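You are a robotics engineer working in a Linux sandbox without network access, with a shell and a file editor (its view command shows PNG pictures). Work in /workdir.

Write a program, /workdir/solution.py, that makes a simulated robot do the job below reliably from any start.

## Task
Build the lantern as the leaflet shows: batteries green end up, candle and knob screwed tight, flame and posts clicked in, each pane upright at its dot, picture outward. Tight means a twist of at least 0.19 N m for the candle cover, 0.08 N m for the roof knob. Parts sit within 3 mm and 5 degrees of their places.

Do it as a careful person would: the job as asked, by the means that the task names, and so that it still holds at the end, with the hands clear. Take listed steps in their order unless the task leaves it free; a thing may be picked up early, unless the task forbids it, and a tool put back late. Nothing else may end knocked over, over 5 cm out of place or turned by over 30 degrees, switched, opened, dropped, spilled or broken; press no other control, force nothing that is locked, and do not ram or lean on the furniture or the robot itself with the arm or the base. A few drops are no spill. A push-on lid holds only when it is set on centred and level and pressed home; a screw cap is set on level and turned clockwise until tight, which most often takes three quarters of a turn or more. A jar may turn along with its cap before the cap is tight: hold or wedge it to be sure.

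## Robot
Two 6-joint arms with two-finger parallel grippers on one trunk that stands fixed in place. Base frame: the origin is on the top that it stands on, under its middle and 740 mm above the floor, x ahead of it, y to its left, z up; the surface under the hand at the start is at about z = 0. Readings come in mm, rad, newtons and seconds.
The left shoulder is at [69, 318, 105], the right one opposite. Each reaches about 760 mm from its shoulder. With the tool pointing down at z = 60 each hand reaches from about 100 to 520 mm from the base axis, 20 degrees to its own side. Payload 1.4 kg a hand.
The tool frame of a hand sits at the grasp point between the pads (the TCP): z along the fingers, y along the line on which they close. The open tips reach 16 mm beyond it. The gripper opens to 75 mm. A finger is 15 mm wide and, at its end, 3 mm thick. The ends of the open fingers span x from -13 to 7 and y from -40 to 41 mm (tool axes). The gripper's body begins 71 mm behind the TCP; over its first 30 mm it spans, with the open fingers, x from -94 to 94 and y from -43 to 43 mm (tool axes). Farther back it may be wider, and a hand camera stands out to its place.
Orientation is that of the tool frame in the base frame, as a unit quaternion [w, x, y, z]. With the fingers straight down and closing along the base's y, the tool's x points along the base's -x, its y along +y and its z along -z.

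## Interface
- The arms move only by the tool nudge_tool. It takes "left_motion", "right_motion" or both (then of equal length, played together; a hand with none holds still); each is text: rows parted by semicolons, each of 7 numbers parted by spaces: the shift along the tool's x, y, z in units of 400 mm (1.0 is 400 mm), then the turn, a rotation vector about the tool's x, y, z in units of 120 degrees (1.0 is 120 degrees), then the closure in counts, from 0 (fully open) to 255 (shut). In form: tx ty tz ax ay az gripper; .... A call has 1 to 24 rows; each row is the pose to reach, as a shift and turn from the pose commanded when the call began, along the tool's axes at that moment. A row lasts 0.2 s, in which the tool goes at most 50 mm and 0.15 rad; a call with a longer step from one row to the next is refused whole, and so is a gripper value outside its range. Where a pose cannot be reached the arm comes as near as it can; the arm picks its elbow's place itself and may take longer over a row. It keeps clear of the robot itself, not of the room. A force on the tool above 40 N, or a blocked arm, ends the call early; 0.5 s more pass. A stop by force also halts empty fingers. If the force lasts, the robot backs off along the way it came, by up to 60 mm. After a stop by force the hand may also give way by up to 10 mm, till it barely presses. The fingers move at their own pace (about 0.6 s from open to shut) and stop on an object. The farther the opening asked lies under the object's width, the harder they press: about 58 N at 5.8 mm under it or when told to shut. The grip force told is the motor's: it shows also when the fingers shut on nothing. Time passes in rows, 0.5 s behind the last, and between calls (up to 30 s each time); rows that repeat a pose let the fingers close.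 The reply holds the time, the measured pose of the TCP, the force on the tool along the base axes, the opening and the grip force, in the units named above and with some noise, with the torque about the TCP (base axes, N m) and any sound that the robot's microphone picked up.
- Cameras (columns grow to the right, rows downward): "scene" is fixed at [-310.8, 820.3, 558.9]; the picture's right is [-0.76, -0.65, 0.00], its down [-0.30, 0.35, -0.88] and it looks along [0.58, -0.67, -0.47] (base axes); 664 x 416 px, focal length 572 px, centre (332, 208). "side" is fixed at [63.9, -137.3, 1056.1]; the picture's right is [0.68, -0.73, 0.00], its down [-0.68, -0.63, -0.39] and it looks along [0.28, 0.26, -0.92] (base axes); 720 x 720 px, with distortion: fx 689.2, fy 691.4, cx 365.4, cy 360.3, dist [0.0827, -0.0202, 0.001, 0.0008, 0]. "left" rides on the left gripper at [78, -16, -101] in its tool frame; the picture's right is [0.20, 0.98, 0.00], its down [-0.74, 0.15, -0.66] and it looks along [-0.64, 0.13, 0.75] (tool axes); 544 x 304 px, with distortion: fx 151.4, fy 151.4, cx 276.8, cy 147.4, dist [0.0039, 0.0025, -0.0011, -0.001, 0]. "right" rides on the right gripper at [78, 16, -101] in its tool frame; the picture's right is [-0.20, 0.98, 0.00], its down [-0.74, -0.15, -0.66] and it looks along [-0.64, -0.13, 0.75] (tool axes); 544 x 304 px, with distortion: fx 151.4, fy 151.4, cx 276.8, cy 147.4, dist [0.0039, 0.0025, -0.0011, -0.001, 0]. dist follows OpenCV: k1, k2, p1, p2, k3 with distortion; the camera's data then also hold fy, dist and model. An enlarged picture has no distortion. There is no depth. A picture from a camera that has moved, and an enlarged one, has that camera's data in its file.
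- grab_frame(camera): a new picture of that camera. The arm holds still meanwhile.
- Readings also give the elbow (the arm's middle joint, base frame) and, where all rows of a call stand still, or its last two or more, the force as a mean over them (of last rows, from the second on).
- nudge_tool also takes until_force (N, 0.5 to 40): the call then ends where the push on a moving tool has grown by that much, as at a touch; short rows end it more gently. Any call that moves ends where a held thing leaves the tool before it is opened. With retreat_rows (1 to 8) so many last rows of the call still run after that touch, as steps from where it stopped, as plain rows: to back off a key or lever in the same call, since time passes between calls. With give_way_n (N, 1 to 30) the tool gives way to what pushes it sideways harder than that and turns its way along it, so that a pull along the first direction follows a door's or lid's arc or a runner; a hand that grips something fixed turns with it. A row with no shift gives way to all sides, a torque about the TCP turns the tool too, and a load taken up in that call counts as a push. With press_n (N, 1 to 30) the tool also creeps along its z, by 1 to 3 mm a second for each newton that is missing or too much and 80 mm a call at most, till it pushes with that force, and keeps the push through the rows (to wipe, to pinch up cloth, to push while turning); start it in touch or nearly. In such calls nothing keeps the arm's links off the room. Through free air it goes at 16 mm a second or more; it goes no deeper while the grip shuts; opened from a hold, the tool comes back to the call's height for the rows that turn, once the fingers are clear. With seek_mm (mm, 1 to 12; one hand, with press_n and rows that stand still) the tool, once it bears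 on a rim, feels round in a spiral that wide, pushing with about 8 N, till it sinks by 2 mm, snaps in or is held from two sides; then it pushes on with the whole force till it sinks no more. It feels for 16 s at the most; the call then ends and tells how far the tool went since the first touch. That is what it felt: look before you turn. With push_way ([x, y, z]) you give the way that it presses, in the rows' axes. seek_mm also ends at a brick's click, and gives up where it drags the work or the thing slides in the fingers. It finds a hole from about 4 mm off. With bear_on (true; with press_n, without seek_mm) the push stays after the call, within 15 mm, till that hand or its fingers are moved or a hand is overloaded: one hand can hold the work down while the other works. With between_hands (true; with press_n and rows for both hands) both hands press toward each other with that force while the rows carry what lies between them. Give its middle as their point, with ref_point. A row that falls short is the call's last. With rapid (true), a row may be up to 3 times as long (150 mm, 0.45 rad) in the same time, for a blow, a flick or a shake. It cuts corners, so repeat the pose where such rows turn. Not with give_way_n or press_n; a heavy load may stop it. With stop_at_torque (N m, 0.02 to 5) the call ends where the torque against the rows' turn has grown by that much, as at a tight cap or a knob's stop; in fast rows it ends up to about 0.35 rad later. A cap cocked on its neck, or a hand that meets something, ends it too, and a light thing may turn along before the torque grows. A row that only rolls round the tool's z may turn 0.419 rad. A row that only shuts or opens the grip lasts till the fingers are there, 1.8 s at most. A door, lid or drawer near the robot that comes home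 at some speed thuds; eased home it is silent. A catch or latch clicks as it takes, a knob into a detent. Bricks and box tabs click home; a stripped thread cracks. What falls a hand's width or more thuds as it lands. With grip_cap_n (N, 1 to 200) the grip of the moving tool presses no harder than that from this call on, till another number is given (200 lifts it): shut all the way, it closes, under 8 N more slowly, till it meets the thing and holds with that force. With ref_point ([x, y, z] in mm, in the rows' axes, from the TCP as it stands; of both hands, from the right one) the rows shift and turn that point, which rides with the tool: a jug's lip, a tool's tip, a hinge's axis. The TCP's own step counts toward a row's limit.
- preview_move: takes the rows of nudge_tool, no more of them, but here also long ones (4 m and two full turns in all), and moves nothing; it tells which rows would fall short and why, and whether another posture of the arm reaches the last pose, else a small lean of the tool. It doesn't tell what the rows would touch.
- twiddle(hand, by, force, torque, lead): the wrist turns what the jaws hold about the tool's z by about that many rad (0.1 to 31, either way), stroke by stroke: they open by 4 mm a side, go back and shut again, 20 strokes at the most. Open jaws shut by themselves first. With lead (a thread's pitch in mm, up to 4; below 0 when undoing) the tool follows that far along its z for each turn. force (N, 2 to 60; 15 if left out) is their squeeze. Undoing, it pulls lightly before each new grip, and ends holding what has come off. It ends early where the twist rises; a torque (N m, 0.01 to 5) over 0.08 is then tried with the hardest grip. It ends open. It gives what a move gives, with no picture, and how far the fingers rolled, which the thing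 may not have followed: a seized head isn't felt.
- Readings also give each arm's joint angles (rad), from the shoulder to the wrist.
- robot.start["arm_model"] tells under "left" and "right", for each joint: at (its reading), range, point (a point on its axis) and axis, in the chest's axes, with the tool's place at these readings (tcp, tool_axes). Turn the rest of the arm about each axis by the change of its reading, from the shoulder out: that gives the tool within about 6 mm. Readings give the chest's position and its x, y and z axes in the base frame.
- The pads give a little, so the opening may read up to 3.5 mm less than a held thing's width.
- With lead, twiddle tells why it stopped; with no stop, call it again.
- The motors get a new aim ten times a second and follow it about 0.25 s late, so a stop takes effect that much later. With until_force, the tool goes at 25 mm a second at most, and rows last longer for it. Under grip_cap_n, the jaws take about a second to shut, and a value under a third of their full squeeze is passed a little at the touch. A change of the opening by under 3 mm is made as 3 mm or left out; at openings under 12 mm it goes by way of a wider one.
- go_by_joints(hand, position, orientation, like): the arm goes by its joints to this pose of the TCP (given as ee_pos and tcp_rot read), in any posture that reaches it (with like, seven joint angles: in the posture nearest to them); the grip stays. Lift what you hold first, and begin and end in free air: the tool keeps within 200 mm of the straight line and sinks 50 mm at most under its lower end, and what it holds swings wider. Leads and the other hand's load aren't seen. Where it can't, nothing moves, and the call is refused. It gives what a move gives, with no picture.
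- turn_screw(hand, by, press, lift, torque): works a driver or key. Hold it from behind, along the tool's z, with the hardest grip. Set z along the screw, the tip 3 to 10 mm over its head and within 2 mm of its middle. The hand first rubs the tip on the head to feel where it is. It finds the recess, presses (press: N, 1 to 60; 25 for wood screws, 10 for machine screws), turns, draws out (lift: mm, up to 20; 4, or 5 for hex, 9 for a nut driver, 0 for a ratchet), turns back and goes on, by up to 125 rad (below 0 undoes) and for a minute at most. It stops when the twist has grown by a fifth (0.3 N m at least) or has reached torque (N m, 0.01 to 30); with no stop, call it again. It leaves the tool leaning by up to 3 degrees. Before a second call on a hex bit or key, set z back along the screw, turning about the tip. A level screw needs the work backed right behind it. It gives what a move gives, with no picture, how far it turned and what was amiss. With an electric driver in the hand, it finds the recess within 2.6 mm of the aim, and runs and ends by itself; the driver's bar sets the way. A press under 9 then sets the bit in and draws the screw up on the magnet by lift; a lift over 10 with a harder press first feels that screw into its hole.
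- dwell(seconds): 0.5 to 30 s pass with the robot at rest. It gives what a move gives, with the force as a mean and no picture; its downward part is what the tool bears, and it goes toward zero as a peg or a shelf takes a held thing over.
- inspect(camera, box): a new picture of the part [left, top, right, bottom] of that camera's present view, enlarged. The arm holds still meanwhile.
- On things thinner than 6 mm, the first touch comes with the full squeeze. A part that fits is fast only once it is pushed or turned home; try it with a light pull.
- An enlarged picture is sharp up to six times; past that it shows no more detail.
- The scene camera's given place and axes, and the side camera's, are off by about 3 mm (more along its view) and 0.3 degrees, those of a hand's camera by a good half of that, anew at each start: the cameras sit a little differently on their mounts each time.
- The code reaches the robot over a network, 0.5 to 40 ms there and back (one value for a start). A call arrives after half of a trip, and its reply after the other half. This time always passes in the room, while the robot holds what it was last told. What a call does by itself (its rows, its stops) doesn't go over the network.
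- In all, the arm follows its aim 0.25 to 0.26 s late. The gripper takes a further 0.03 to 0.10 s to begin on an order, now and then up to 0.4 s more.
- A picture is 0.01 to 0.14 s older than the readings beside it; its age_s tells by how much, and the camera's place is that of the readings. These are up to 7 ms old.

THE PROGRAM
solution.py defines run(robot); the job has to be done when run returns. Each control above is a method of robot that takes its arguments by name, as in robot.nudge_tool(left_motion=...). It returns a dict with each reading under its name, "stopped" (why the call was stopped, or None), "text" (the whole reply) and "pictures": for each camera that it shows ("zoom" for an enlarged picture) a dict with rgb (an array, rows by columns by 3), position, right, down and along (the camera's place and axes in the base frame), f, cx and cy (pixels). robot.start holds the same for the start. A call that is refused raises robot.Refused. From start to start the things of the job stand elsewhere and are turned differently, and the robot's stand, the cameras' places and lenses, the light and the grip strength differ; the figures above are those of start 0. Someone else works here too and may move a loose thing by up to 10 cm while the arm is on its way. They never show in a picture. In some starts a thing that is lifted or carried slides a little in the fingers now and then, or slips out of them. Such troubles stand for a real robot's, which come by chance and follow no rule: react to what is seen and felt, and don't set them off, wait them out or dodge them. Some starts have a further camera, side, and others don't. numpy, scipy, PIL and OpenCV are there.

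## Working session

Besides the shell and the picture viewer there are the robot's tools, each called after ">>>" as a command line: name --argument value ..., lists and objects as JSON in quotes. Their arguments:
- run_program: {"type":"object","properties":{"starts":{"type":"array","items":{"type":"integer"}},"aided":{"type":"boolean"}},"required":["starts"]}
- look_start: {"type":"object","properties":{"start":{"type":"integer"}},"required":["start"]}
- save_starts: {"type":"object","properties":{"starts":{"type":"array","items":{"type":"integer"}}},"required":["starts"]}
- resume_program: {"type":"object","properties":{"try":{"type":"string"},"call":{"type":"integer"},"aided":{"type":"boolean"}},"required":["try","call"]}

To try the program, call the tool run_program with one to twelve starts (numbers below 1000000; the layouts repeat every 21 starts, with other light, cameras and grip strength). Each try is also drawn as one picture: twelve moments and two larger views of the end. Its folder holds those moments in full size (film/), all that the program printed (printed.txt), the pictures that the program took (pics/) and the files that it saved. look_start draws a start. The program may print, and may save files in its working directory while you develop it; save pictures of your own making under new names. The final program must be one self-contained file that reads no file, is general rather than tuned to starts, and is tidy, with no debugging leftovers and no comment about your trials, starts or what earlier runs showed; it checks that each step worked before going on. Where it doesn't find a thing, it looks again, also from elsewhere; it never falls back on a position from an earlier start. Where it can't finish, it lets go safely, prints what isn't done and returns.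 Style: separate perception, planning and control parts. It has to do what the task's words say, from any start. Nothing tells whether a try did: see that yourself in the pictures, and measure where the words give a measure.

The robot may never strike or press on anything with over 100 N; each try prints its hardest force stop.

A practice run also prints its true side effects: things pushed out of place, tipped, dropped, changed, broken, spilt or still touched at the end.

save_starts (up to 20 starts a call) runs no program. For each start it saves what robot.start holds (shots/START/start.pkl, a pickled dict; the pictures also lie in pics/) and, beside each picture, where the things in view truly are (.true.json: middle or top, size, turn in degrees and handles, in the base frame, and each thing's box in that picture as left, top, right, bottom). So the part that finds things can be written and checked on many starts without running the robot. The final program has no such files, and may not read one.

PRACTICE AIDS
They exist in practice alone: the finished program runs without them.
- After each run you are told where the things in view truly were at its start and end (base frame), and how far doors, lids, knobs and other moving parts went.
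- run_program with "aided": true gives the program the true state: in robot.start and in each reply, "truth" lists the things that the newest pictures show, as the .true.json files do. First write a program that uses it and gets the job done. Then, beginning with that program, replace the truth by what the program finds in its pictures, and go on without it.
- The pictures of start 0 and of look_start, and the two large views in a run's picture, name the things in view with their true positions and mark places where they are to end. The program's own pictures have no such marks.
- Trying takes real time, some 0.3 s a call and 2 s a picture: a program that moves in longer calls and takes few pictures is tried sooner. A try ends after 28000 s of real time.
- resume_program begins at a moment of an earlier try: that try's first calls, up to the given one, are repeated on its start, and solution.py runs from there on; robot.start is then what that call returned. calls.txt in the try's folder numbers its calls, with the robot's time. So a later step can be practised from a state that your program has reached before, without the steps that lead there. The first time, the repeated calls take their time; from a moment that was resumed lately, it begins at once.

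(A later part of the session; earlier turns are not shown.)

```bash
cd /workdir; cat src/c_parts.py src/d_robot.py
```

```text
# ============================================================================
# Models: the kit
# ============================================================================

BASE_TOP, HOLDER_TOP, CELL_FLOOR = 24.0, 38.0, 24.0
POST_PITCH, CELL_PITCH, DOT_REACH = 48.0, 16.6, 61.0
SIDES = {"green": (0, -1), "blue": (1, 0), "pink": (0, 1), "yellow": (-1, 0)}
CORNERS = ((1, -1), (1, 1), (-1, 1), (-1, -1))


def base_shape():
    s = Shape().body(square(68.5, 0), square(68.5, BASE_TOP - 1.5)).body(ring(25.6, 20), ring(25.6, HOLDER_TOP - 1.2))
    s.oblong((69.75, 69.75), [(-9, 0.3), (0, 0.3), (0, 23.9), (-9, 23.9)], ["brown"] * 3, count=(14, 14), inset=9)
    for colour, (x, y) in SIDES.items():
        s.lathe([(9, 24.3), (5, 24.3), (0, 24.3)], ["brown", colour], (x * DOT_REACH, y * DOT_REACH), 14)
    for x, y in CORNERS:
        s.oblong((5, 5), [(3, BASE_TOP), (1, BASE_TOP), (0.5, BASE_TOP - 1), (0.5, 10)], ["brown", "brown", "hollow"],
                 (x * POST_PITCH, y * POST_PITCH), (3, 3), 0.5)
    s.lathe([(30, BASE_TOP), (25.65, BASE_TOP), (25.65, HOLDER_TOP), (20, HOLDER_TOP)], ["brown", "black", "black"],
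            count=36, flanks=[1])
    for x in (-1, 0, 1):
        s.lathe([(9, HOLDER_TOP), (7.45, HOLDER_TOP), (7.45, 25)], ["black", "hollow"], (x * CELL_PITCH, 0), 12)
    return s


def battery_shape(r=7.0, re=6.9, z0=0.3, zg=36.2, z1=49.5):
    s = Shape().body(ring(6.7, 0.5), ring(6.7, 49.3))
    return s.lathe([(0, z0), (re, z0), (r, 2), (r, zg), (r, 48), (re, z1), (0, z1)],
                   ["black", "black", "black", "lime", "lime", "lime"], count=18, skip=(2, 4), flanks=(2, 3))


def cover_shape(r=29.0, z0=0.0, z1=62.0):
    s = Shape().body(ring(28.8, 0.3, count=24), ring(28.8, 61.3, count=24))
    s.lathe([(20, z0), (r, z0), (r, z1), (20, z1)], ["wax", "wax", "wax top"], count=40, flanks=[1])
    return s.lathe([(9, z1), (3.0, z1 - 0.7), (3.0, 55)], ["wax top", "wax"], count=12)


def flame_shape(rp=2.7, z0=0.0, r0=1.9, rs=3.8, zs=6.8, r1=6.2, z1=9.6, r2=6.35, z2=17.5, r3=3.8, z3=25.9, r4=0.3, z4=34.0):
    s = Shape().body(ring(3.6, 7.3), ring(6, 10), ring(6.1, 17.8), ring(0.2, 33)).body(ring(2.5, 0.3), ring(2.5, 7))
    profile = [(0, z0), (r0, z0), (rp, 1.2), (rp, zs), (rs, zs), (r1, z1), (r2, z2), (r3, z3), (r4, z4)]
    return s.lathe(profile, ["wax"] * 3 + ["orange"] * 5, count=14, flanks=(2, 4, 5, 6, 7))


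def post_shape(h=8.0, top=110.0, peg=12.0, hp=5.0, rt=3.5, zt=115.0, rc=2.3, zc=116.9):
    s = Shape().body(square(7.8, 0.2), square(7.8, top - 0.3)).body(square(hp - 0.3, -peg + 0.5), square(hp - 0.3, 0))
    s.body(ring(3, top - 1, count=8), ring(3, zt, count=8))
    s.uprights((h, h), (0, top), "brown", count=16).uprights((hp, hp), (-peg + 1.5, 0), "brown", count=4)
    for x, y in CORNERS:
        s.oblong((2, 2), [(-1, top - 5), (0, top - 5), (0, top), (-1, top)], ["brown"] * 3, ((h - 2) * x, (h - 2) * y), (2, 2), skip=(1,))
    s.oblong((h, h), [(-2, 0), (0, 0), (0, 5)], ["brown"] * 2, count=(2, 2), inset=-2.5)
    s.oblong((hp - 0.6, hp - 0.6), [(-2, -peg), (0, -peg), (0.6, -peg + 1.5)], ["brown"] * 2, count=(3, 3))
    return s.lathe([(rt, top), (rt, zt), (rc, zc), (0, zc)], ["brown"] * 3, count=10, flanks=(0, 1))


def sheet_shape(material, w=43.1, t=1.45, top=109.0):
    s = Shape().body(box_corners((0.3 - w, w - 0.3), (0.15 - t, t - 0.15), (0.2, top - 0.2)))
    s.oblong((w, t), [(-1, 0), (0, 0), (0, top), (-1, top)], [material] * 3, count=(20, 1))
    return s.uprights((w, t), (0, top), material, count=20)


def frame_shape(h=60.75, z0=0.0, z1=7.9, o=35.15, r=3.85, c=0.5):
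    s = Shape()
    for k in range(4):
        s.body(apply(turn_z(k * math.pi / 2), box_corners((-60, 60), (36, 60), (1.2, 6.8))))
    s.oblong((h, h), [(-9, z0), (0, z0), (0, z1), (-9, z1)], ["brown"] * 3, count=(14, 14), inset=4)
    s.oblong((o, o), [(9, z1), (0, z1 - c), (0, z0 + c), (9, z0)], ["brown"] * 3, count=(10, 10), inset=2)
    for x, y in CORNERS:
        s.lathe([(9, z1), (r, z1 - c), (r, z0 + c), (9, z0)], ["brown", "hollow", "brown"], (x * POST_PITCH, y * POST_PITCH), 10)
    return s


def roof_shape(h=65.7, z0=6.5, z1=10.4, ha=19.0, za=41.5, hb=16.65, hb2=16.65, zb=60.0, r=2.4, zs=69.7, hp=34.0):
    s = Shape().body(square(h - 0.5, z0 + 0.3), square(h - 0.5, z1 - 0.3), square(ha - 0.5, za - 0.5))
    s.body(box_corners((0.7 - hb, hb - 0.7), (0.7 - hb2, hb2 - 0.7), (za - 3, zb + 0.5))).body(square(hp - 0.5, 0.3), square(hp - 0.5, z0))
    s.body(ring(2.6, zb - 1, count=8), ring(2.6, zs - 0.5, count=8))
    s.oblong((h, h), [(-9, z0), (0, z0), (0, z1), (ha - h, za)], ["slate"] * 3, count=(14, 14), inset=3)
    s.oblong((hb, hb2), [(0, za), (0, zb), (-5, zb)], ["slate"] * 2, count=(5, 5), inset=2).uprights((hb - 0.4, hb2 - 0.4), (za, zb - 1), "slate", count=4)
    s.oblong((hp, hp), [(-9, 0), (0, 0), (0, z0)], ["slate"] * 2, count=(8, 8), inset=2)
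    for x, y in CORNERS:
        s.line(vec(h * x, h * y, z1), vec(ha * x, ha * y, za), [(x * (za - z1), 0, h - ha), (0, y * (za - z1), h - ha)], ("slate",) * 2, 10)
    return s.lathe([(9, zb), (r, zb), (r, zs - 0.4), (0, zs - 0.4)], ["slate", "brass", "brass"], count=12, flanks=[1])


def knob_shape(r=11.4, z0=0.0, z1=12.4, r2=9.1, z2=18.2, r3=5.8, z3=22.7, z4=22.9):
    s = Shape().body(ring(r - 0.5, 0.4), ring(r - 0.5, z1), ring(r2 - 0.5, z2), ring(r3 - 0.5, z3 - 0.4))
    return s.lathe([(0, z0), (r, z0), (r, z1), (r2, z2), (r3, z3), (0.1, z4)], ["brass", "brass", "red", "red", "red"], count=20, flanks=(1, 2, 3, 4))


def board_shape(hx, hy, top):
    s = Shape().body(box_corners((0.5 - hx, hx - 0.5), (0.5 - hy, hy - 0.5), (0, top - 0.5)))
    return s.oblong((hx, hy), [(-5, 0), (0, 0), (0, top), (-5, top)], ["wood"] * 3, count=(int(hx / 5) + 1, int(hy / 5) + 1), inset=3)


def stand_shape(hx=35.0, hy=76.0, z0=4.0, near=38.0, far=58.0):
    s = board_shape(hx, hy, z0)
    for side in (-1, 1):
        middle, half = (0, side * (near + far) / 2), (hx, (far - near) / 2)
        s.body(box_corners((0.5 - hx, hx - 0.5), (side * near, side * far), (0, 17.5))).uprights(half, (z0, 18), "wood", middle, 3)
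    return s


BASE = Kind("base", base_shape())
BATTERY = Kind("battery", battery_shape(), 0, 14.0, [((0, 0, 44), 8)], (-30, -15, 0, 12, 22, 32, 42))
COVER = Kind("candle cover", cover_shape(), 0, 58.0, [((0, 0, 48), 10)], (-15, 0, 10, 20, 30, 40))
FLAME = Kind("flame", flame_shape(), 0, 12.8, [((0, 0, 15), 6.2), ((0, 0, 18.5), 6.2)],
             (-110, -90, -70, -48, -42, -20, 0, 22, 40, 70, 76, 80, 90, 110))
POST = Kind("post", post_shape(), 4, 16.0, [((0, 0, 80), 10), ((0, 0, 98), 10)])
PANES = {colour: Kind(name + " pane", sheet_shape(colour), 1, 3.0, [((x, 0, z), 11) for x in (-6, 6) for z in (68, 78, 88)], (10, 16, 22, 28, 34, 41, 48))
         for colour, name in (("green", "giraffe"), ("blue", "fish"), ("pink", "flower"), ("yellow", "butterfly"))}
FRAME = Kind("top frame", frame_shape(), 4, 26.0, [((x, y, 5), 8) for x in (-8, 8) for y in (-48, 48)])
ROOF = Kind("roof", roof_shape(), 4, 33.5, [((0, 0, 54), 8)])
KNOB = Kind("knob", knob_shape(), 0, 23.0, [((0, 0, 8.5), 6.5)], (-20, 0, 15, 22, 29, 36))
BAR = Kind("bar", board_shape(105, 22.5, 17), 2)
PANE_RACK = Kind("pane rack", board_shape(116, 60, 14), 2)
POST_RACK = Kind("post rack", board_shape(105, 30, 19), 2)
STAND = Kind("stand", stand_shape(), 2)
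LEAFLET = Kind("leaflet", sheet_shape("paper", 210, 1, 298))


# ============================================================================
# Models: the robot
# ============================================================================

HANDS = ("left", "right")
OTHER = {"left": "right", "right": "left"}
SIDE = {"left": 1, "right": -1}
JOINT_LOW = vec(-2.5, -1.54, 0.035, -1.536, -1.536, -2.059)
JOINT_HIGH = vec(2.5, 2.06, 3.05, 1.536, 1.536, 2.059)
JOINT_STIFFNESS = vec(80, 80, 80, 10, 10, 10)
FULL_OPENING = 75.0
DOWNWARD = pose(np.diag([-1.0, 1.0, -1.0]))
WRIST_TO_TCP = vec(44, 0, 166.3)
# For each joint: the step that leads to it, its axis, its sense and its angle at a reading of zero.
JOINTS = ((shift(), 2, 1, 0), (shift(20, 0, 105), 1, 1, 0), (shift(0, 0, 264), 1, 1, -math.pi / 2),
          (shift(245, 0, 60), 1, 1, -math.pi / 2), (shift(0, 0, -74), 0, -1, 0), (shift(), 2, -1, 0))
FLANGE = DOWNWARD @ shift(*WRIST_TO_TCP)

# The robot's mast and mounting plates, and the wall; and the room that is kept out of until the table has been seen.
FIXTURES = [Solid(np.vstack([ring(56, 0), ring(56, 75)])), Solid(np.vstack([ring(36, 0), ring(36, 900)])),
            Solid(box_corners((10, 112), (200, 400), (0, 4))), Solid(box_corners((10, 112), (-400, -200), (0, 4))),
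            Solid(box_corners((705, 900), (-1200, 1200), (0, 900)))]
UNSEEN = [Solid(box_corners((130, 900), (-1200, 1200), (0, 165))),
          Solid(np.vstack([box_corners((515, 900), (-1200, 1200), (0,)), box_corners((650, 900), (-1200, 1200), (300,))]))]


def arm_foot(hand):
    return shift(60, 300 * SIDE[hand], 0)


def joints_of(hand, reading):
    """The six joint angles of a reading, counted alike for both arms and refined by the finer reading of the pose."""
    j, mirror = reading[hand + "_joint angles"], -SIDE[hand]
    q = vec(mirror * j[0], j[1], j[3], j[4], mirror * (j[5] - math.pi / 2), mirror * j[6])
    T, told = tool_pose(arm_foot(hand), q), Rotation.from_quat(np.roll(reading[hand + "_tcp_rot"], -1)).as_matrix()
    weight = 1 / vec(0.1, 0.1, 0.1, 7e-4, 7e-4, 7e-4)
    J = weight[:, None] * (adjoint(shift(*-T[:3, 3])) @ joint_screws(arm_foot(hand), q)[0])
    miss = weight * np.concatenate([reading[hand + "_ee_pos"] - T[:3, 3], rotvec_of(told @ T[:3, :3].T)])
    return q + np.clip(np.linalg.solve(J.T @ J + np.eye(6) / 6e-4 ** 2, J.T @ miss), -0.002, 0.002)


def link_frames(foot, Q):
    """For a stack of postures: the frames after each joint, and the tool's."""
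    frames, T = [], foot
    for k, (step, axis, sense, zero) in enumerate(JOINTS):
        T = T @ step @ turns(axis, sense * Q[:, k] + zero)
        frames.append(T)
    return frames + [T @ FLANGE]


def tool_pose(foot, q):
    return link_frames(foot, q[None])[-1][0]


def postures(foot, tools):
    """The joint angles for a stack of tool poses; NaN where the arm is too short."""
    tools = inverse(foot) @ np.reshape(tools, (-1, 4, 4))
    R = tools[:, :3, :3]
    wrist = tools[:, :3, 3] - R @ WRIST_TO_TCP
    swing = np.arctan2(wrist[:, 1], wrist[:, 0])
    M = turns(2, -swing)[:, :3, :3] @ R @ DOWNWARD[:3, :3]
    pitch = np.arctan2(M[:, 0, 2], M[:, 2, 2])
    out = np.hypot(wrist[:, 0], wrist[:, 1]) + 74 * np.sin(pitch) - 20
    up = wrist[:, 2] + 74 * np.cos(pitch) - 105
    forearm = math.hypot(245, 60)
    cosine = (out ** 2 + up ** 2 - 264 ** 2 - forearm ** 2) / (2 * 264 * forearm)
    bend = np.arccos(np.where(np.abs(cosine) < 1, cosine, np.nan))
    shoulder = np.arctan2(out, up) - np.arctan2(forearm * np.sin(bend), 264 + forearm * np.cos(bend))
    elbow = bend + math.atan2(60, 245)
    return np.column_stack([swing, shoulder, elbow, pitch + math.pi - shoulder - elbow,
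                            np.arcsin(np.clip(M[:, 1, 2], -1, 1)), -np.arctan2(M[:, 1, 0], M[:, 1, 1])])


def eased_postures(foot, tools, error):
    """As postures; but where the wrist cannot bend down far enough, the fingers lean outward about the TCP."""
    tools = np.reshape(tools, (-1, 4, 4)).copy()
    Q = postures(foot, tools)
    for _ in range(5):
        excess = np.nan_to_num(Q[:, 3]) - error[3] - JOINT_HIGH[3] + 0.04
        some = excess > 0.002
        if not some.any():
            break
        plane = (foot @ turns(2, Q[some, 0]))[:, :3, :3]
        tools[some, :3, :3] = plane @ turns(1, -excess[some])[:, :3, :3] @ plane.transpose(0, 2, 1) @ tools[some, :3, :3]
        Q[some] = postures(foot, tools[some])
    return Q


def joint_screws(foot, q):
    """The twist of each joint in the base frame, as columns; and the weight's torque on each, in N m."""
    frames = np.array(link_frames(foot, q[None]))[:, 0]
    axes = np.array([sense * frames[k, :3, axis] for k, (_, axis, sense, _) in enumerate(JOINTS)])
    screws = np.hstack([np.cross(frames[:6, :3, 3], axes), axes])
    torque = np.zeros(6)
    for last, mass, point in ((2, 1.5, frames[2, :3, 3]), (3, 1.0, frames[3, :3, 3]), (6, 1.0, apply(frames[6], (-40, 0, -100)))):
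        torque[:last] += (screws[:last, 2] + np.cross(axes[:last], point)[:, 2]) * mass * 9.81e-3
    return screws.T, torque


def finger_back(z):
    return np.interp(z, (-55, -47, -37, 16), (-96, -96, -57, -5))


def finger_thickness(z):
    return np.interp(z, (-45, -14, 16), (22, 7.5, 3))


def finger_shape(side, front=7.0, tip=16.0, t0=2.25, t1=7.3, z1=-13.1, t2=21.0, back=-4.6, back2=-50.3, in0=0.0, in2=1.5):
    """One finger, with its inner face at y = 0."""
    s = Shape()
    for levels in ((16, -14), (-14, -37, -45, -55)):
        s.body([(x, side * y, z) for z in levels for x in (7, finger_back(z)) for y in (0, finger_thickness(z))])
    faces = ("finger", "finger")
    for (ta, za), (tb, zb) in (((t0, tip - 1), (t1, z1)), ((t1, z1), (t2, -45))):
        s.line(vec(front, side * ta, za), vec(front, side * tb, zb), [(1, 0, 0), (0, side, 0)], faces, 12)
    s.line(vec(back, side * in0, tip), vec(back2, side * in2, -30), [(0, -side, 0), (-1, 0, 1)], faces, 20)
    return s


FINGER_KINDS = {side: Kind("finger", finger_shape(side), skin=1.0) for side in (-1, 1)}
PALM = [Solid(box_corners((-98, 7), (-41, 41), (-83, -55)))]


def pad_point(bite):
    """The point in the tool's frame that lies this far inside both long edges of the fingers."""
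    return vec(7 - bite, 0, 28 - 2.414 * bite)


def hand_balls(hand, opening):
    """Balls (x, y, z, radius) in the tool's frame that fill the hand; the fingers' come first."""
    balls = []
    for z in (14.3, 9.5, 4, -2, -9, -17, -27, -38, -47):
        r = finger_thickness(z) / 2 + 0.2
        count = int((7 - finger_back(z)) / max(5.5, 1.7 * r)) + 1
        balls += [(x, side * (opening / 2 + r), z, r) for x in np.linspace(7 - r, finger_back(z) + r, count) for side in (-1, 1)]
    balls += [(x, y, -68, 16) for x in (-84, -59, -33, -7) for y in (-27, 0, 27)]
    balls += [(-84, 0, -94, 17), (87, -18 * SIDE[hand], -111, 20), (55, -12 * SIDE[hand], -116, 14), (20, -6 * SIDE[hand], -120, 14)]
    balls += [(-44, 0, z, 33) for z in (-105, -138, -170)]
    return np.array(balls)


# Balls that fill the links, by the frame that carries them.
LINK_BALLS = {
    0: np.array([(0, 0, 14, 40), (0, 0, 48, 39), (15, 0, 101, 51)], float),
    1: np.array([(0, 0, 52, 41), (0, 0, 80, 31), (0, 0, 108, 30), (0, 0, 140, 34), (0, 0, 175, 38), (0, 0, 212, 44), (0, 0, 264, 54)], float),
    2: np.array([(-25, 0, 30, 44), (25, 0, 45, 46)] + [(x, 0, 60, 43) for x in (70, 115, 160, 205, 245)], float),
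    3: np.array([(35, 0, -28, 38), (45, 0, -74, 38), (75, 0, -74, 38)], float),
}
COARSE_BALLS = 7 + sum(len(balls) for balls in LINK_BALLS.values())


def arm_balls(foot, Q, tool_balls):
    """For a stack of postures: the balls' centres, and their radii. The links' balls come last."""
    frames = link_frames(foot, Q)
    groups = [(frames[6], tool_balls)] + [(frames[k], LINK_BALLS[k]) for k in (3, 2, 1, 0)]
    centres = [balls[:, :3] @ T[:, :3, :3].transpose(0, 2, 1) + T[:, None, :3, 3] for T, balls in groups]
    return np.concatenate(centres, axis=1), np.concatenate([balls[:, 3] for _, balls in groups])
```

```bash
cd /workdir; cat src/f_belief.py src/g_eyes.py
```

```text
# ============================================================================
# Perception: the belief about arms, cameras and things
# ============================================================================

class Thing:
    """Something with an uncertain pose on its parent: a hand, another thing, or the table (None)."""

    def __init__(self, kind, local, parent=None):
        self.kind, self.local, self.parent = kind, local, parent
        self.slot, self.sightings, self.votes, self.lost = None, [], np.zeros(4), False


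def root_of(thing):
    return thing if thing is None or thing.parent is None or thing.parent in HANDS else root_of(thing.parent)


def spreads(sideways=0.0, upward=0.0, tilt=0.0, yaw=0.0):
    return vec(sideways, sideways, upward, tilt, tilt, yaw)


class Belief:
    """One Kalman filter over the poses of all things and cameras, and the errors of the joints.

    A joint's error is the sum of: an offset, a bend under weight, play taken up by weight, play
    taken up by the last motion, and two leftovers that fade as the joint moves far or a little.
    """

    JOINT_SPREADS = np.array([[0.045] * 6, [0, 0.002, 0.002, 0.01, 0.01, 0], [0, 0.004, 0.004, 0.004, 0.003, 0.002],
                              [0.001] + [0.0007] * 5, [0.0035] * 6, [0.0013] + [0.0008] * 5])
    PLAY = vec(0.0023, 0.0005, 0.0005, 0.0005, 0.0006, 0.0005)
    FADES = {4: 0.4, 5: 0.005}

    def __init__(self, start):
        self.x, self.P = np.zeros(0), np.zeros((0, 0))
        self.things, self.cameras, self.feet, self.fingers, self.joint_slots = [], {}, {}, {}, {}
        self.q, self.opening, self.lash, self.features, self.spare = {}, {}, {}, {}, []
        self.fixtures = FIXTURES + UNSEEN
        for hand in HANDS:
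            self.feet[hand] = self._enter(Thing(None, arm_foot(hand)), vec(7, 7, 5, 0.015, 0.015, 0.002))
            self.joint_slots[hand] = self._grow(self.JOINT_SPREADS.ravel())
            self.x[self.joint_slots[hand]][18:24] = -self.PLAY
            self.fingers[hand] = {side: self._enter(Thing(FINGER_KINDS[side], shift(), hand), spreads(0.15, 0.15, 0.002, 0.002))
                                  for side in (-1, 1)}
            self.q[hand], self.lash[hand] = joints_of(hand, start), np.zeros(6)
        self.read(start)
        for name, picture in start["pictures"].items():
            told = View(name, picture).told
            if name in HANDS:
                camera = Thing(None, inverse(tool_pose(arm_foot(name), self.q[name])) @ told, name)
                self.cameras[name] = self._enter(camera, vec(2, 2, 2.5, 0.005, 0.005, 0.005))
            else:
                self.cameras[name] = self._enter(Thing(None, told), vec(3, 3, 5, 0.005, 0.005, 0.005))

    def _grow(self, spread):
        slot = slice(len(self.x), len(self.x) + len(spread))
        self.x = np.concatenate([self.x, np.zeros(len(spread))])
        self.P = np.pad(self.P, (0, len(spread)))
        self.P[slot, slot] = np.diag(np.square(spread))
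        return slot

    def _enter(self, thing, spread):
        thing.slot = self._grow(spread)
        return thing

    def add(self, kind, T, spread, parent=None, axes=None):
        thing = Thing(kind, T)
        thing.slot = self.spare.pop() if self.spare else self._grow(np.zeros(6))
        self.things.append(thing)
        self.put(thing, T, spread, parent, axes)
        return thing

    def family(self, thing):
        """A thing, and all that rides on it."""
        return [thing] + [member for t in self.things if t.parent is thing for member in self.family(t)]

    def drop(self, thing):
        for member in self.family(thing):
            self.things.remove(member)
            self.spare.append(member.slot)

    def snapshot(self):
        return self.x.copy(), self.P.copy(), [(t, t.parent, t.local) for t in self.things]

    def restore(self, snapshot):
        self.x, self.P, things = snapshot
        for thing, parent, local in things:
            thing.parent, thing.local = parent, local

    def read(self, reading, approach=None):
        """Takes in the arms' readings; approach holds, by hand, the posture that the arm last came from."""
        for hand in HANDS:
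            for q in ([approach[hand]] if approach and hand in approach else []) + [joints_of(hand, reading)]:
                self._turn_joints(hand, q)
            self.features[hand] = self._features(hand, self.q[hand])
            self.opening[hand] = float(reading[hand + "_width"])
            for side, finger in self.fingers[hand].items():
                finger.local = shift(0, side * self.opening[hand] / 2, 0)

    def _turn_joints(self, hand, q):
        travel = q - self.q[hand]
        self.q[hand], self.lash[hand] = q, self._lash(hand, q)
        for row, fade in self.FADES.items():
            at = self.joint_slots[hand].start + 6 * row + np.arange(6)
            kept = np.exp(-(np.abs(travel) + min(np.abs(travel).max(), 0.004)) / fade)
            self.x[at] *= kept
            self.P[at] *= kept[:, None]
            self.P[:, at] *= kept
            self.P[at, at] += (1 - kept ** 2) * self.JOINT_SPREADS[row] ** 2

    def _lash(self, hand, q):
        """To which side each joint's play is taken up after a move to this read posture, from -1 to 1."""
        play = np.maximum(-self.x[self.joint_slots[hand]][18:24], 0.001)
        return np.clip(self.lash[hand] + (q - self.q[hand]) / play, -1, 1)

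    def _features(self, hand, q, kept=(1.0, 1.0)):
        torque = joint_screws(arm_foot(hand), q)[1]
        terms = np.ones(6), torque, np.tanh(torque / 0.05), self._lash(hand, q), np.ones(6) * kept[0], np.ones(6) * kept[1]
        return np.hstack([np.diag(term) for term in terms])

    def joint_error(self, hand, q=None):
        """True less read angles: now, or as expected in another read posture."""
        features = self.features[hand]
        if q is not None:
            features = self._features(hand, q, [np.exp(-np.abs(q - self.q[hand]) / fade) for fade in self.FADES.values()])
        return features @ self.x[self.joint_slots[hand]]

    def posture(self, hand):
        return self.q[hand] + self.joint_error(hand)

    def reading_for(self, hand, posture):
        """The reading at which the arm will truly have this posture."""
        q = posture - self.joint_error(hand)
        for _ in range(4):
            q = posture - self.joint_error(hand, q)
        return q

    def frame(self, node, x=None):
        """The pose of a thing or of a hand's tool in the base frame, for this state."""
        x = self.x if x is None else x
        if node is None:
            return np.eye(4)
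        if node in HANDS:
            return tool_pose(self.frame(self.feet[node], x), self.q[node] + self.features[node] @ x[self.joint_slots[node]])
        return self.frame(node.parent, x) @ node.local @ nudge_of(x[node.slot])

    def foot(self, hand):
        return self.frame(self.feet[hand])

    def held(self, hand):
        return next((thing for thing in self.things if thing.parent == hand), None)

    def _slope(self, node):
        """How the node's frame moves with the state, as twists in the base frame."""
        if node is None:
            return np.zeros((6, len(self.x)))
        if node in HANDS:
            J = self._slope(self.feet[node])
            J[:, self.joint_slots[node]] = joint_screws(self.foot(node), self.posture(node))[0] @ self.features[node]
        else:
            J = self._slope(node.parent)
            J[:, node.slot] = adjoint(self.frame(node))
        return J

    def slope(self, node, other, at):
        """How the node moves against the other with the state, as twists in the frame at."""
        return adjoint(inverse(at)) @ (self._slope(node) - self._slope(other))

    def doubt(self, node, other, point):
        """The spread of a point of the node against the other, along the base axes and about them."""
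        G = self.slope(node, other, shift(*point))
        return np.sqrt(np.maximum(np.diag(G @ self.P @ G.T), 0))

    def put(self, thing, T, spread, parent=None, axes=None):
        """Forgets where a thing was; it is now at T, with this spread along the given axes."""
        thing.parent, thing.local = parent, inverse(self.frame(parent)) @ T
        self.x[thing.slot], self.P[thing.slot], self.P[:, thing.slot] = 0, 0, 0
        self.loosen(thing, spread, axes)

    def loosen(self, thing, spread, axes=None):
        """Allows for a thing having moved by this much, along the base axes or along and about given ones."""
        T = self.frame(thing)
        A = adjoint(inverse(T) @ (pose(None, T[:3, 3]) if axes is None else axes)) * spread
        self.P[thing.slot, thing.slot] += A @ A.T

    def jolt(self, thing, much=1.0):
        """Allows for a thing having slid in the fingers, or with all that it is part of over the table."""
        root = root_of(thing)
        if root.parent in HANDS:
            self.loosen(root, much * vec(4, 0.5, 4, 0.04, 0.16, 0.03), self.frame(root.parent) @ shift(0, 0, 6))
        else:
            self.loosen(root, much * spreads(6, 0, 0, 0.1))

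    def hand_over(self, thing, parent):
        """Lets a thing ride on another parent from where it is."""
        T = self.frame(thing)
        F = np.eye(len(self.x))
        F[thing.slot] = self.slope(thing, parent, T)
        self.P = F @ self.P @ F.T
        thing.parent, thing.local, self.x[thing.slot] = parent, inverse(self.frame(parent)) @ T, 0

    def turn(self, thing, angle):
        """Counts a thing's own axes as turned about its z."""
        A = adjoint(turn_z(-angle))
        thing.local = thing.local @ turn_z(angle)
        self.P[thing.slot] = A @ self.P[thing.slot]
        self.P[:, thing.slot] = self.P[:, thing.slot] @ A.T

    def pin(self, thing, other, axes, spread):
        """Takes in that a thing's pose against the other is right within this spread (infinite where unknown)."""
        known = np.isfinite(spread)
        G = self.slope(thing, other, axes)[known]
        K = np.linalg.solve(G @ self.P @ G.T + np.diag(spread[known] ** 2), G @ self.P).T
        self.correct(0, K @ G @ self.P)

    def correct(self, change, gain):
        self.x = self.x + change
        self.P = self.P - (gain + gain.T) / 2
        for thing in self.things:
            thing.local, self.x[thing.slot] = thing.local @ nudge_of(self.x[thing.slot]), 0

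    def balls(self, hand):
        """The balls that fill an arm as it stands."""
        centres, radii = arm_balls(self.foot(hand), self.posture(hand)[None], hand_balls(hand, self.opening[hand]))
        return centres[0], radii


# ============================================================================
# Perception: looking at things
# ============================================================================

class Eyes:
    """Takes pictures and corrects the belief by them."""

    ENOUGH, GOOD = 0.42, 0.7
    BLUR = vec(0.08, 0.08, 0.08, 0.0015, 0.0015, 0.0015)

    def __init__(self, robot, belief):
        self.robot, self.belief = robot, belief
        self.lenses = {name: View(name, picture) for name, picture in robot.start["pictures"].items()}

    def eye(self, camera):
        return self.belief.frame(self.belief.cameras[camera])

    def whole(self, camera):
        return View(camera, self.robot.grab_frame(camera=camera)["pictures"][camera], self.lenses[camera].grey)

    def part(self, camera, box):
        reply = self.robot.inspect(camera=camera, box=[int(round(v)) for v in box])
        return View(camera, reply["pictures"]["zoom"], self.lenses[camera].grey)

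    def panorama(self, camera):
        """All that a camera sees, pieced together from enlarged pictures."""
        lens, count = self.lenses[camera], 3 if camera in HANDS else 2
        size = vec(lens.width, lens.height)
        span = size / (count - 0.1)
        corners = itertools.product(*np.linspace(0, size - span, count).T)
        tiles = [self.robot.inspect(camera=camera, box=[int(v) for v in (*low, *(low + span))])["pictures"]["zoom"] for low in corners]
        focal = tiles[0]["f"]
        gain = focal / lens.focal[0]
        centre, canvas = (lens.centre + 0.5) * gain, np.zeros((*(size[::-1] * gain).astype(int), 3), np.uint8)
        for tile in tiles:
            k = focal / tile["f"]
            warp = np.column_stack([k * np.eye(2), centre - 0.5 - k * vec(tile["cx"] - 0.5, tile["cy"] - 0.5)])
            cv2.warpAffine(np.asarray(tile["rgb"], np.uint8), warp, canvas.shape[1::-1], canvas, borderMode=cv2.BORDER_TRANSPARENT)
        return View(camera, dict(tiles[0], rgb=canvas, f=focal, fy=focal, cx=centre[0], cy=centre[1]), lens.grey).trimmed(0.022)

    def close_up(self, camera, points, margin):
        """An enlarged picture of these points and so many mm around them; None if they are out of view."""
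        lens, local = self.lenses[camera], apply(inverse(self.eye(camera)), points)
        pixels = lens.project(local)
        seen = lens.inside(pixels, 4)
        if not seen.any():
            return None
        size = vec(lens.width, lens.height)
        border = margin * lens.focal[0] / local[seen, 2].min()
        low, high = pixels[seen].min(0) - border, pixels[seen].max(0) + border
        half = size / 2 * np.clip(((high - low) / size).max(), 1 / 6, 1)
        middle = np.clip((low + high) / 2, half, size - half)
        return self.part(camera, np.concatenate([middle - half, middle + half]))

    def screens(self, camera, x=None):
        """What may hide something from a camera: bodies in its frame, and the arms' balls."""
        belief = self.belief
        back = inverse(belief.frame(belief.cameras[camera], x))
        things = belief.things + [finger for hand in HANDS for finger in belief.fingers[hand].values()]
        bodies = {thing: (back @ belief.frame(thing, x), thing.kind.shape.solids, thing.kind.skin) for thing in things}
        bodies.update({hand: (back @ belief.frame(hand, x), PALM, 2.0) for hand in HANDS})
        centres, radii = (np.concatenate(a) for a in zip(*([b[-COARSE_BALLS:] for b in belief.balls(hand)] for hand in HANDS)))
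        centres = apply(back, centres)
        outside = np.linalg.norm(centres, axis=1) > radii + 3
        return bodies, (centres[outside], radii[outside])

    def sees(self, camera, points, but=()):
        """Which of these points a camera has in view."""
        local = apply(inverse(self.eye(camera)), points)
        bodies, balls = self.screens(camera)
        covered = hidden(local, [body for thing, body in bodies.items() if thing not in but], balls)
        return self.lenses[camera].inside(self.lenses[camera].project(local), 4) & ~covered

    def study(self, view, things, jolts=True):
        """Corrects the belief by a picture. Tells for each thing in view the share of its edges that were found."""
        shares, things, tried = {}, list(things), set()
        if view is None:
            return shares
        fit, K = self.fit(view, things)
        while True:
            seen = {t: share for t, share, count in zip(things, fit.support, fit.counts) if count >= 8}
            shares.update(seen)
            if not seen:
                return shares
            worst = min(seen, key=seen.get)
            if jolts and seen[worst] < self.GOOD and root_of(worst) not in tried:
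                tried.add(root_of(worst))
                fit, K = self.second_opinion(view, things, worst, fit, K)
            elif seen[worst] >= self.ENOUGH:
                self.accept(fit, K)
                return shares
            elif len(seen) > 1:
                things = [t for t in seen if t is not worst]
                fit, K = self.fit(view, things)
            else:
                return shares

    def accept(self, fit, K, only=None):
        """Takes a fit into the belief; or only what it tells of some things."""
        change, gain = K @ fit.x, K @ (np.eye(len(fit.x)) - fit.cov) @ K.T
        if only:
            others = np.ones(len(change), bool)
            for thing in only:
                others[thing.slot] = False
            change[others], gain[np.ix_(others, others)] = 0, 0
        self.belief.correct(change, gain)

    def second_opinion(self, view, things, suspect, fit, K):
        """Fits again as if one thing had been jolted, and keeps that if it explains much more."""
        before, k = self.belief.P.copy(), things.index(suspect)
        self.belief.jolt(suspect)
        other, other_K = self.fit(view, things)
        gain = np.dot(other.support, other.counts) - np.dot(fit.support, fit.counts)
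        if other.support[k] > max(fit.support[k] + 0.14, 0.58) and gain > 7:
            trace("jolted", suspect.kind.name, fit.support[k], other.support[k])
            return other, other_K
        self.belief.P = before
        return fit, K

    def fit(self, view, things):
        """Fits things to a picture. Gives the fit, and how the state follows from its unknowns."""
        belief, camera = self.belief, self.belief.cameras[view.camera]
        middles = [shift(*t.kind.middle) for t in things]
        weight = np.tile(vec(1, 1, 1, 50, 50, 50), len(things))
        G = np.vstack([belief.slope(t, camera, belief.frame(t) @ M) for t, M in zip(things, middles)]) * weight[:, None]
        blur = (np.tile(self.BLUR, len(things)) * weight) ** 2
        values, vectors = np.linalg.eigh(G @ belief.P @ G.T + np.diag(blur))
        standard = vectors / np.sqrt(values)
        K, B = belief.P @ G.T @ standard, (blur / weight)[:, None] * standard

        def places(u):
            x = belief.x + K @ u
            back = inverse(belief.frame(camera, x))
            return [back @ belief.frame(t, x) @ M @ nudge_of(b) @ inverse(M) for t, M, b in zip(things, middles, (B @ u).reshape(-1, 6))]

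        def screens(u):
            bodies, balls = self.screens(view.camera, x=belief.x + K @ u)
            return [([body for other, body in bodies.items() if other is not t], balls) for t in things]

        return Fit([(view, t.kind.shape) for t in things], places, screens, len(values)), K

    def look(self, cameras, things, points, margin=14):
        """Studies a close-up of these points from each camera that has them in view; tells the best shares."""
        best = {}
        for camera in cameras:
            if camera in self.lenses and self.sees(camera, points, but=things).any():
                for thing, share in self.study(self.close_up(camera, points, margin), things).items():
                    best[thing] = max(best.get(thing, 0), share)
        return best
```

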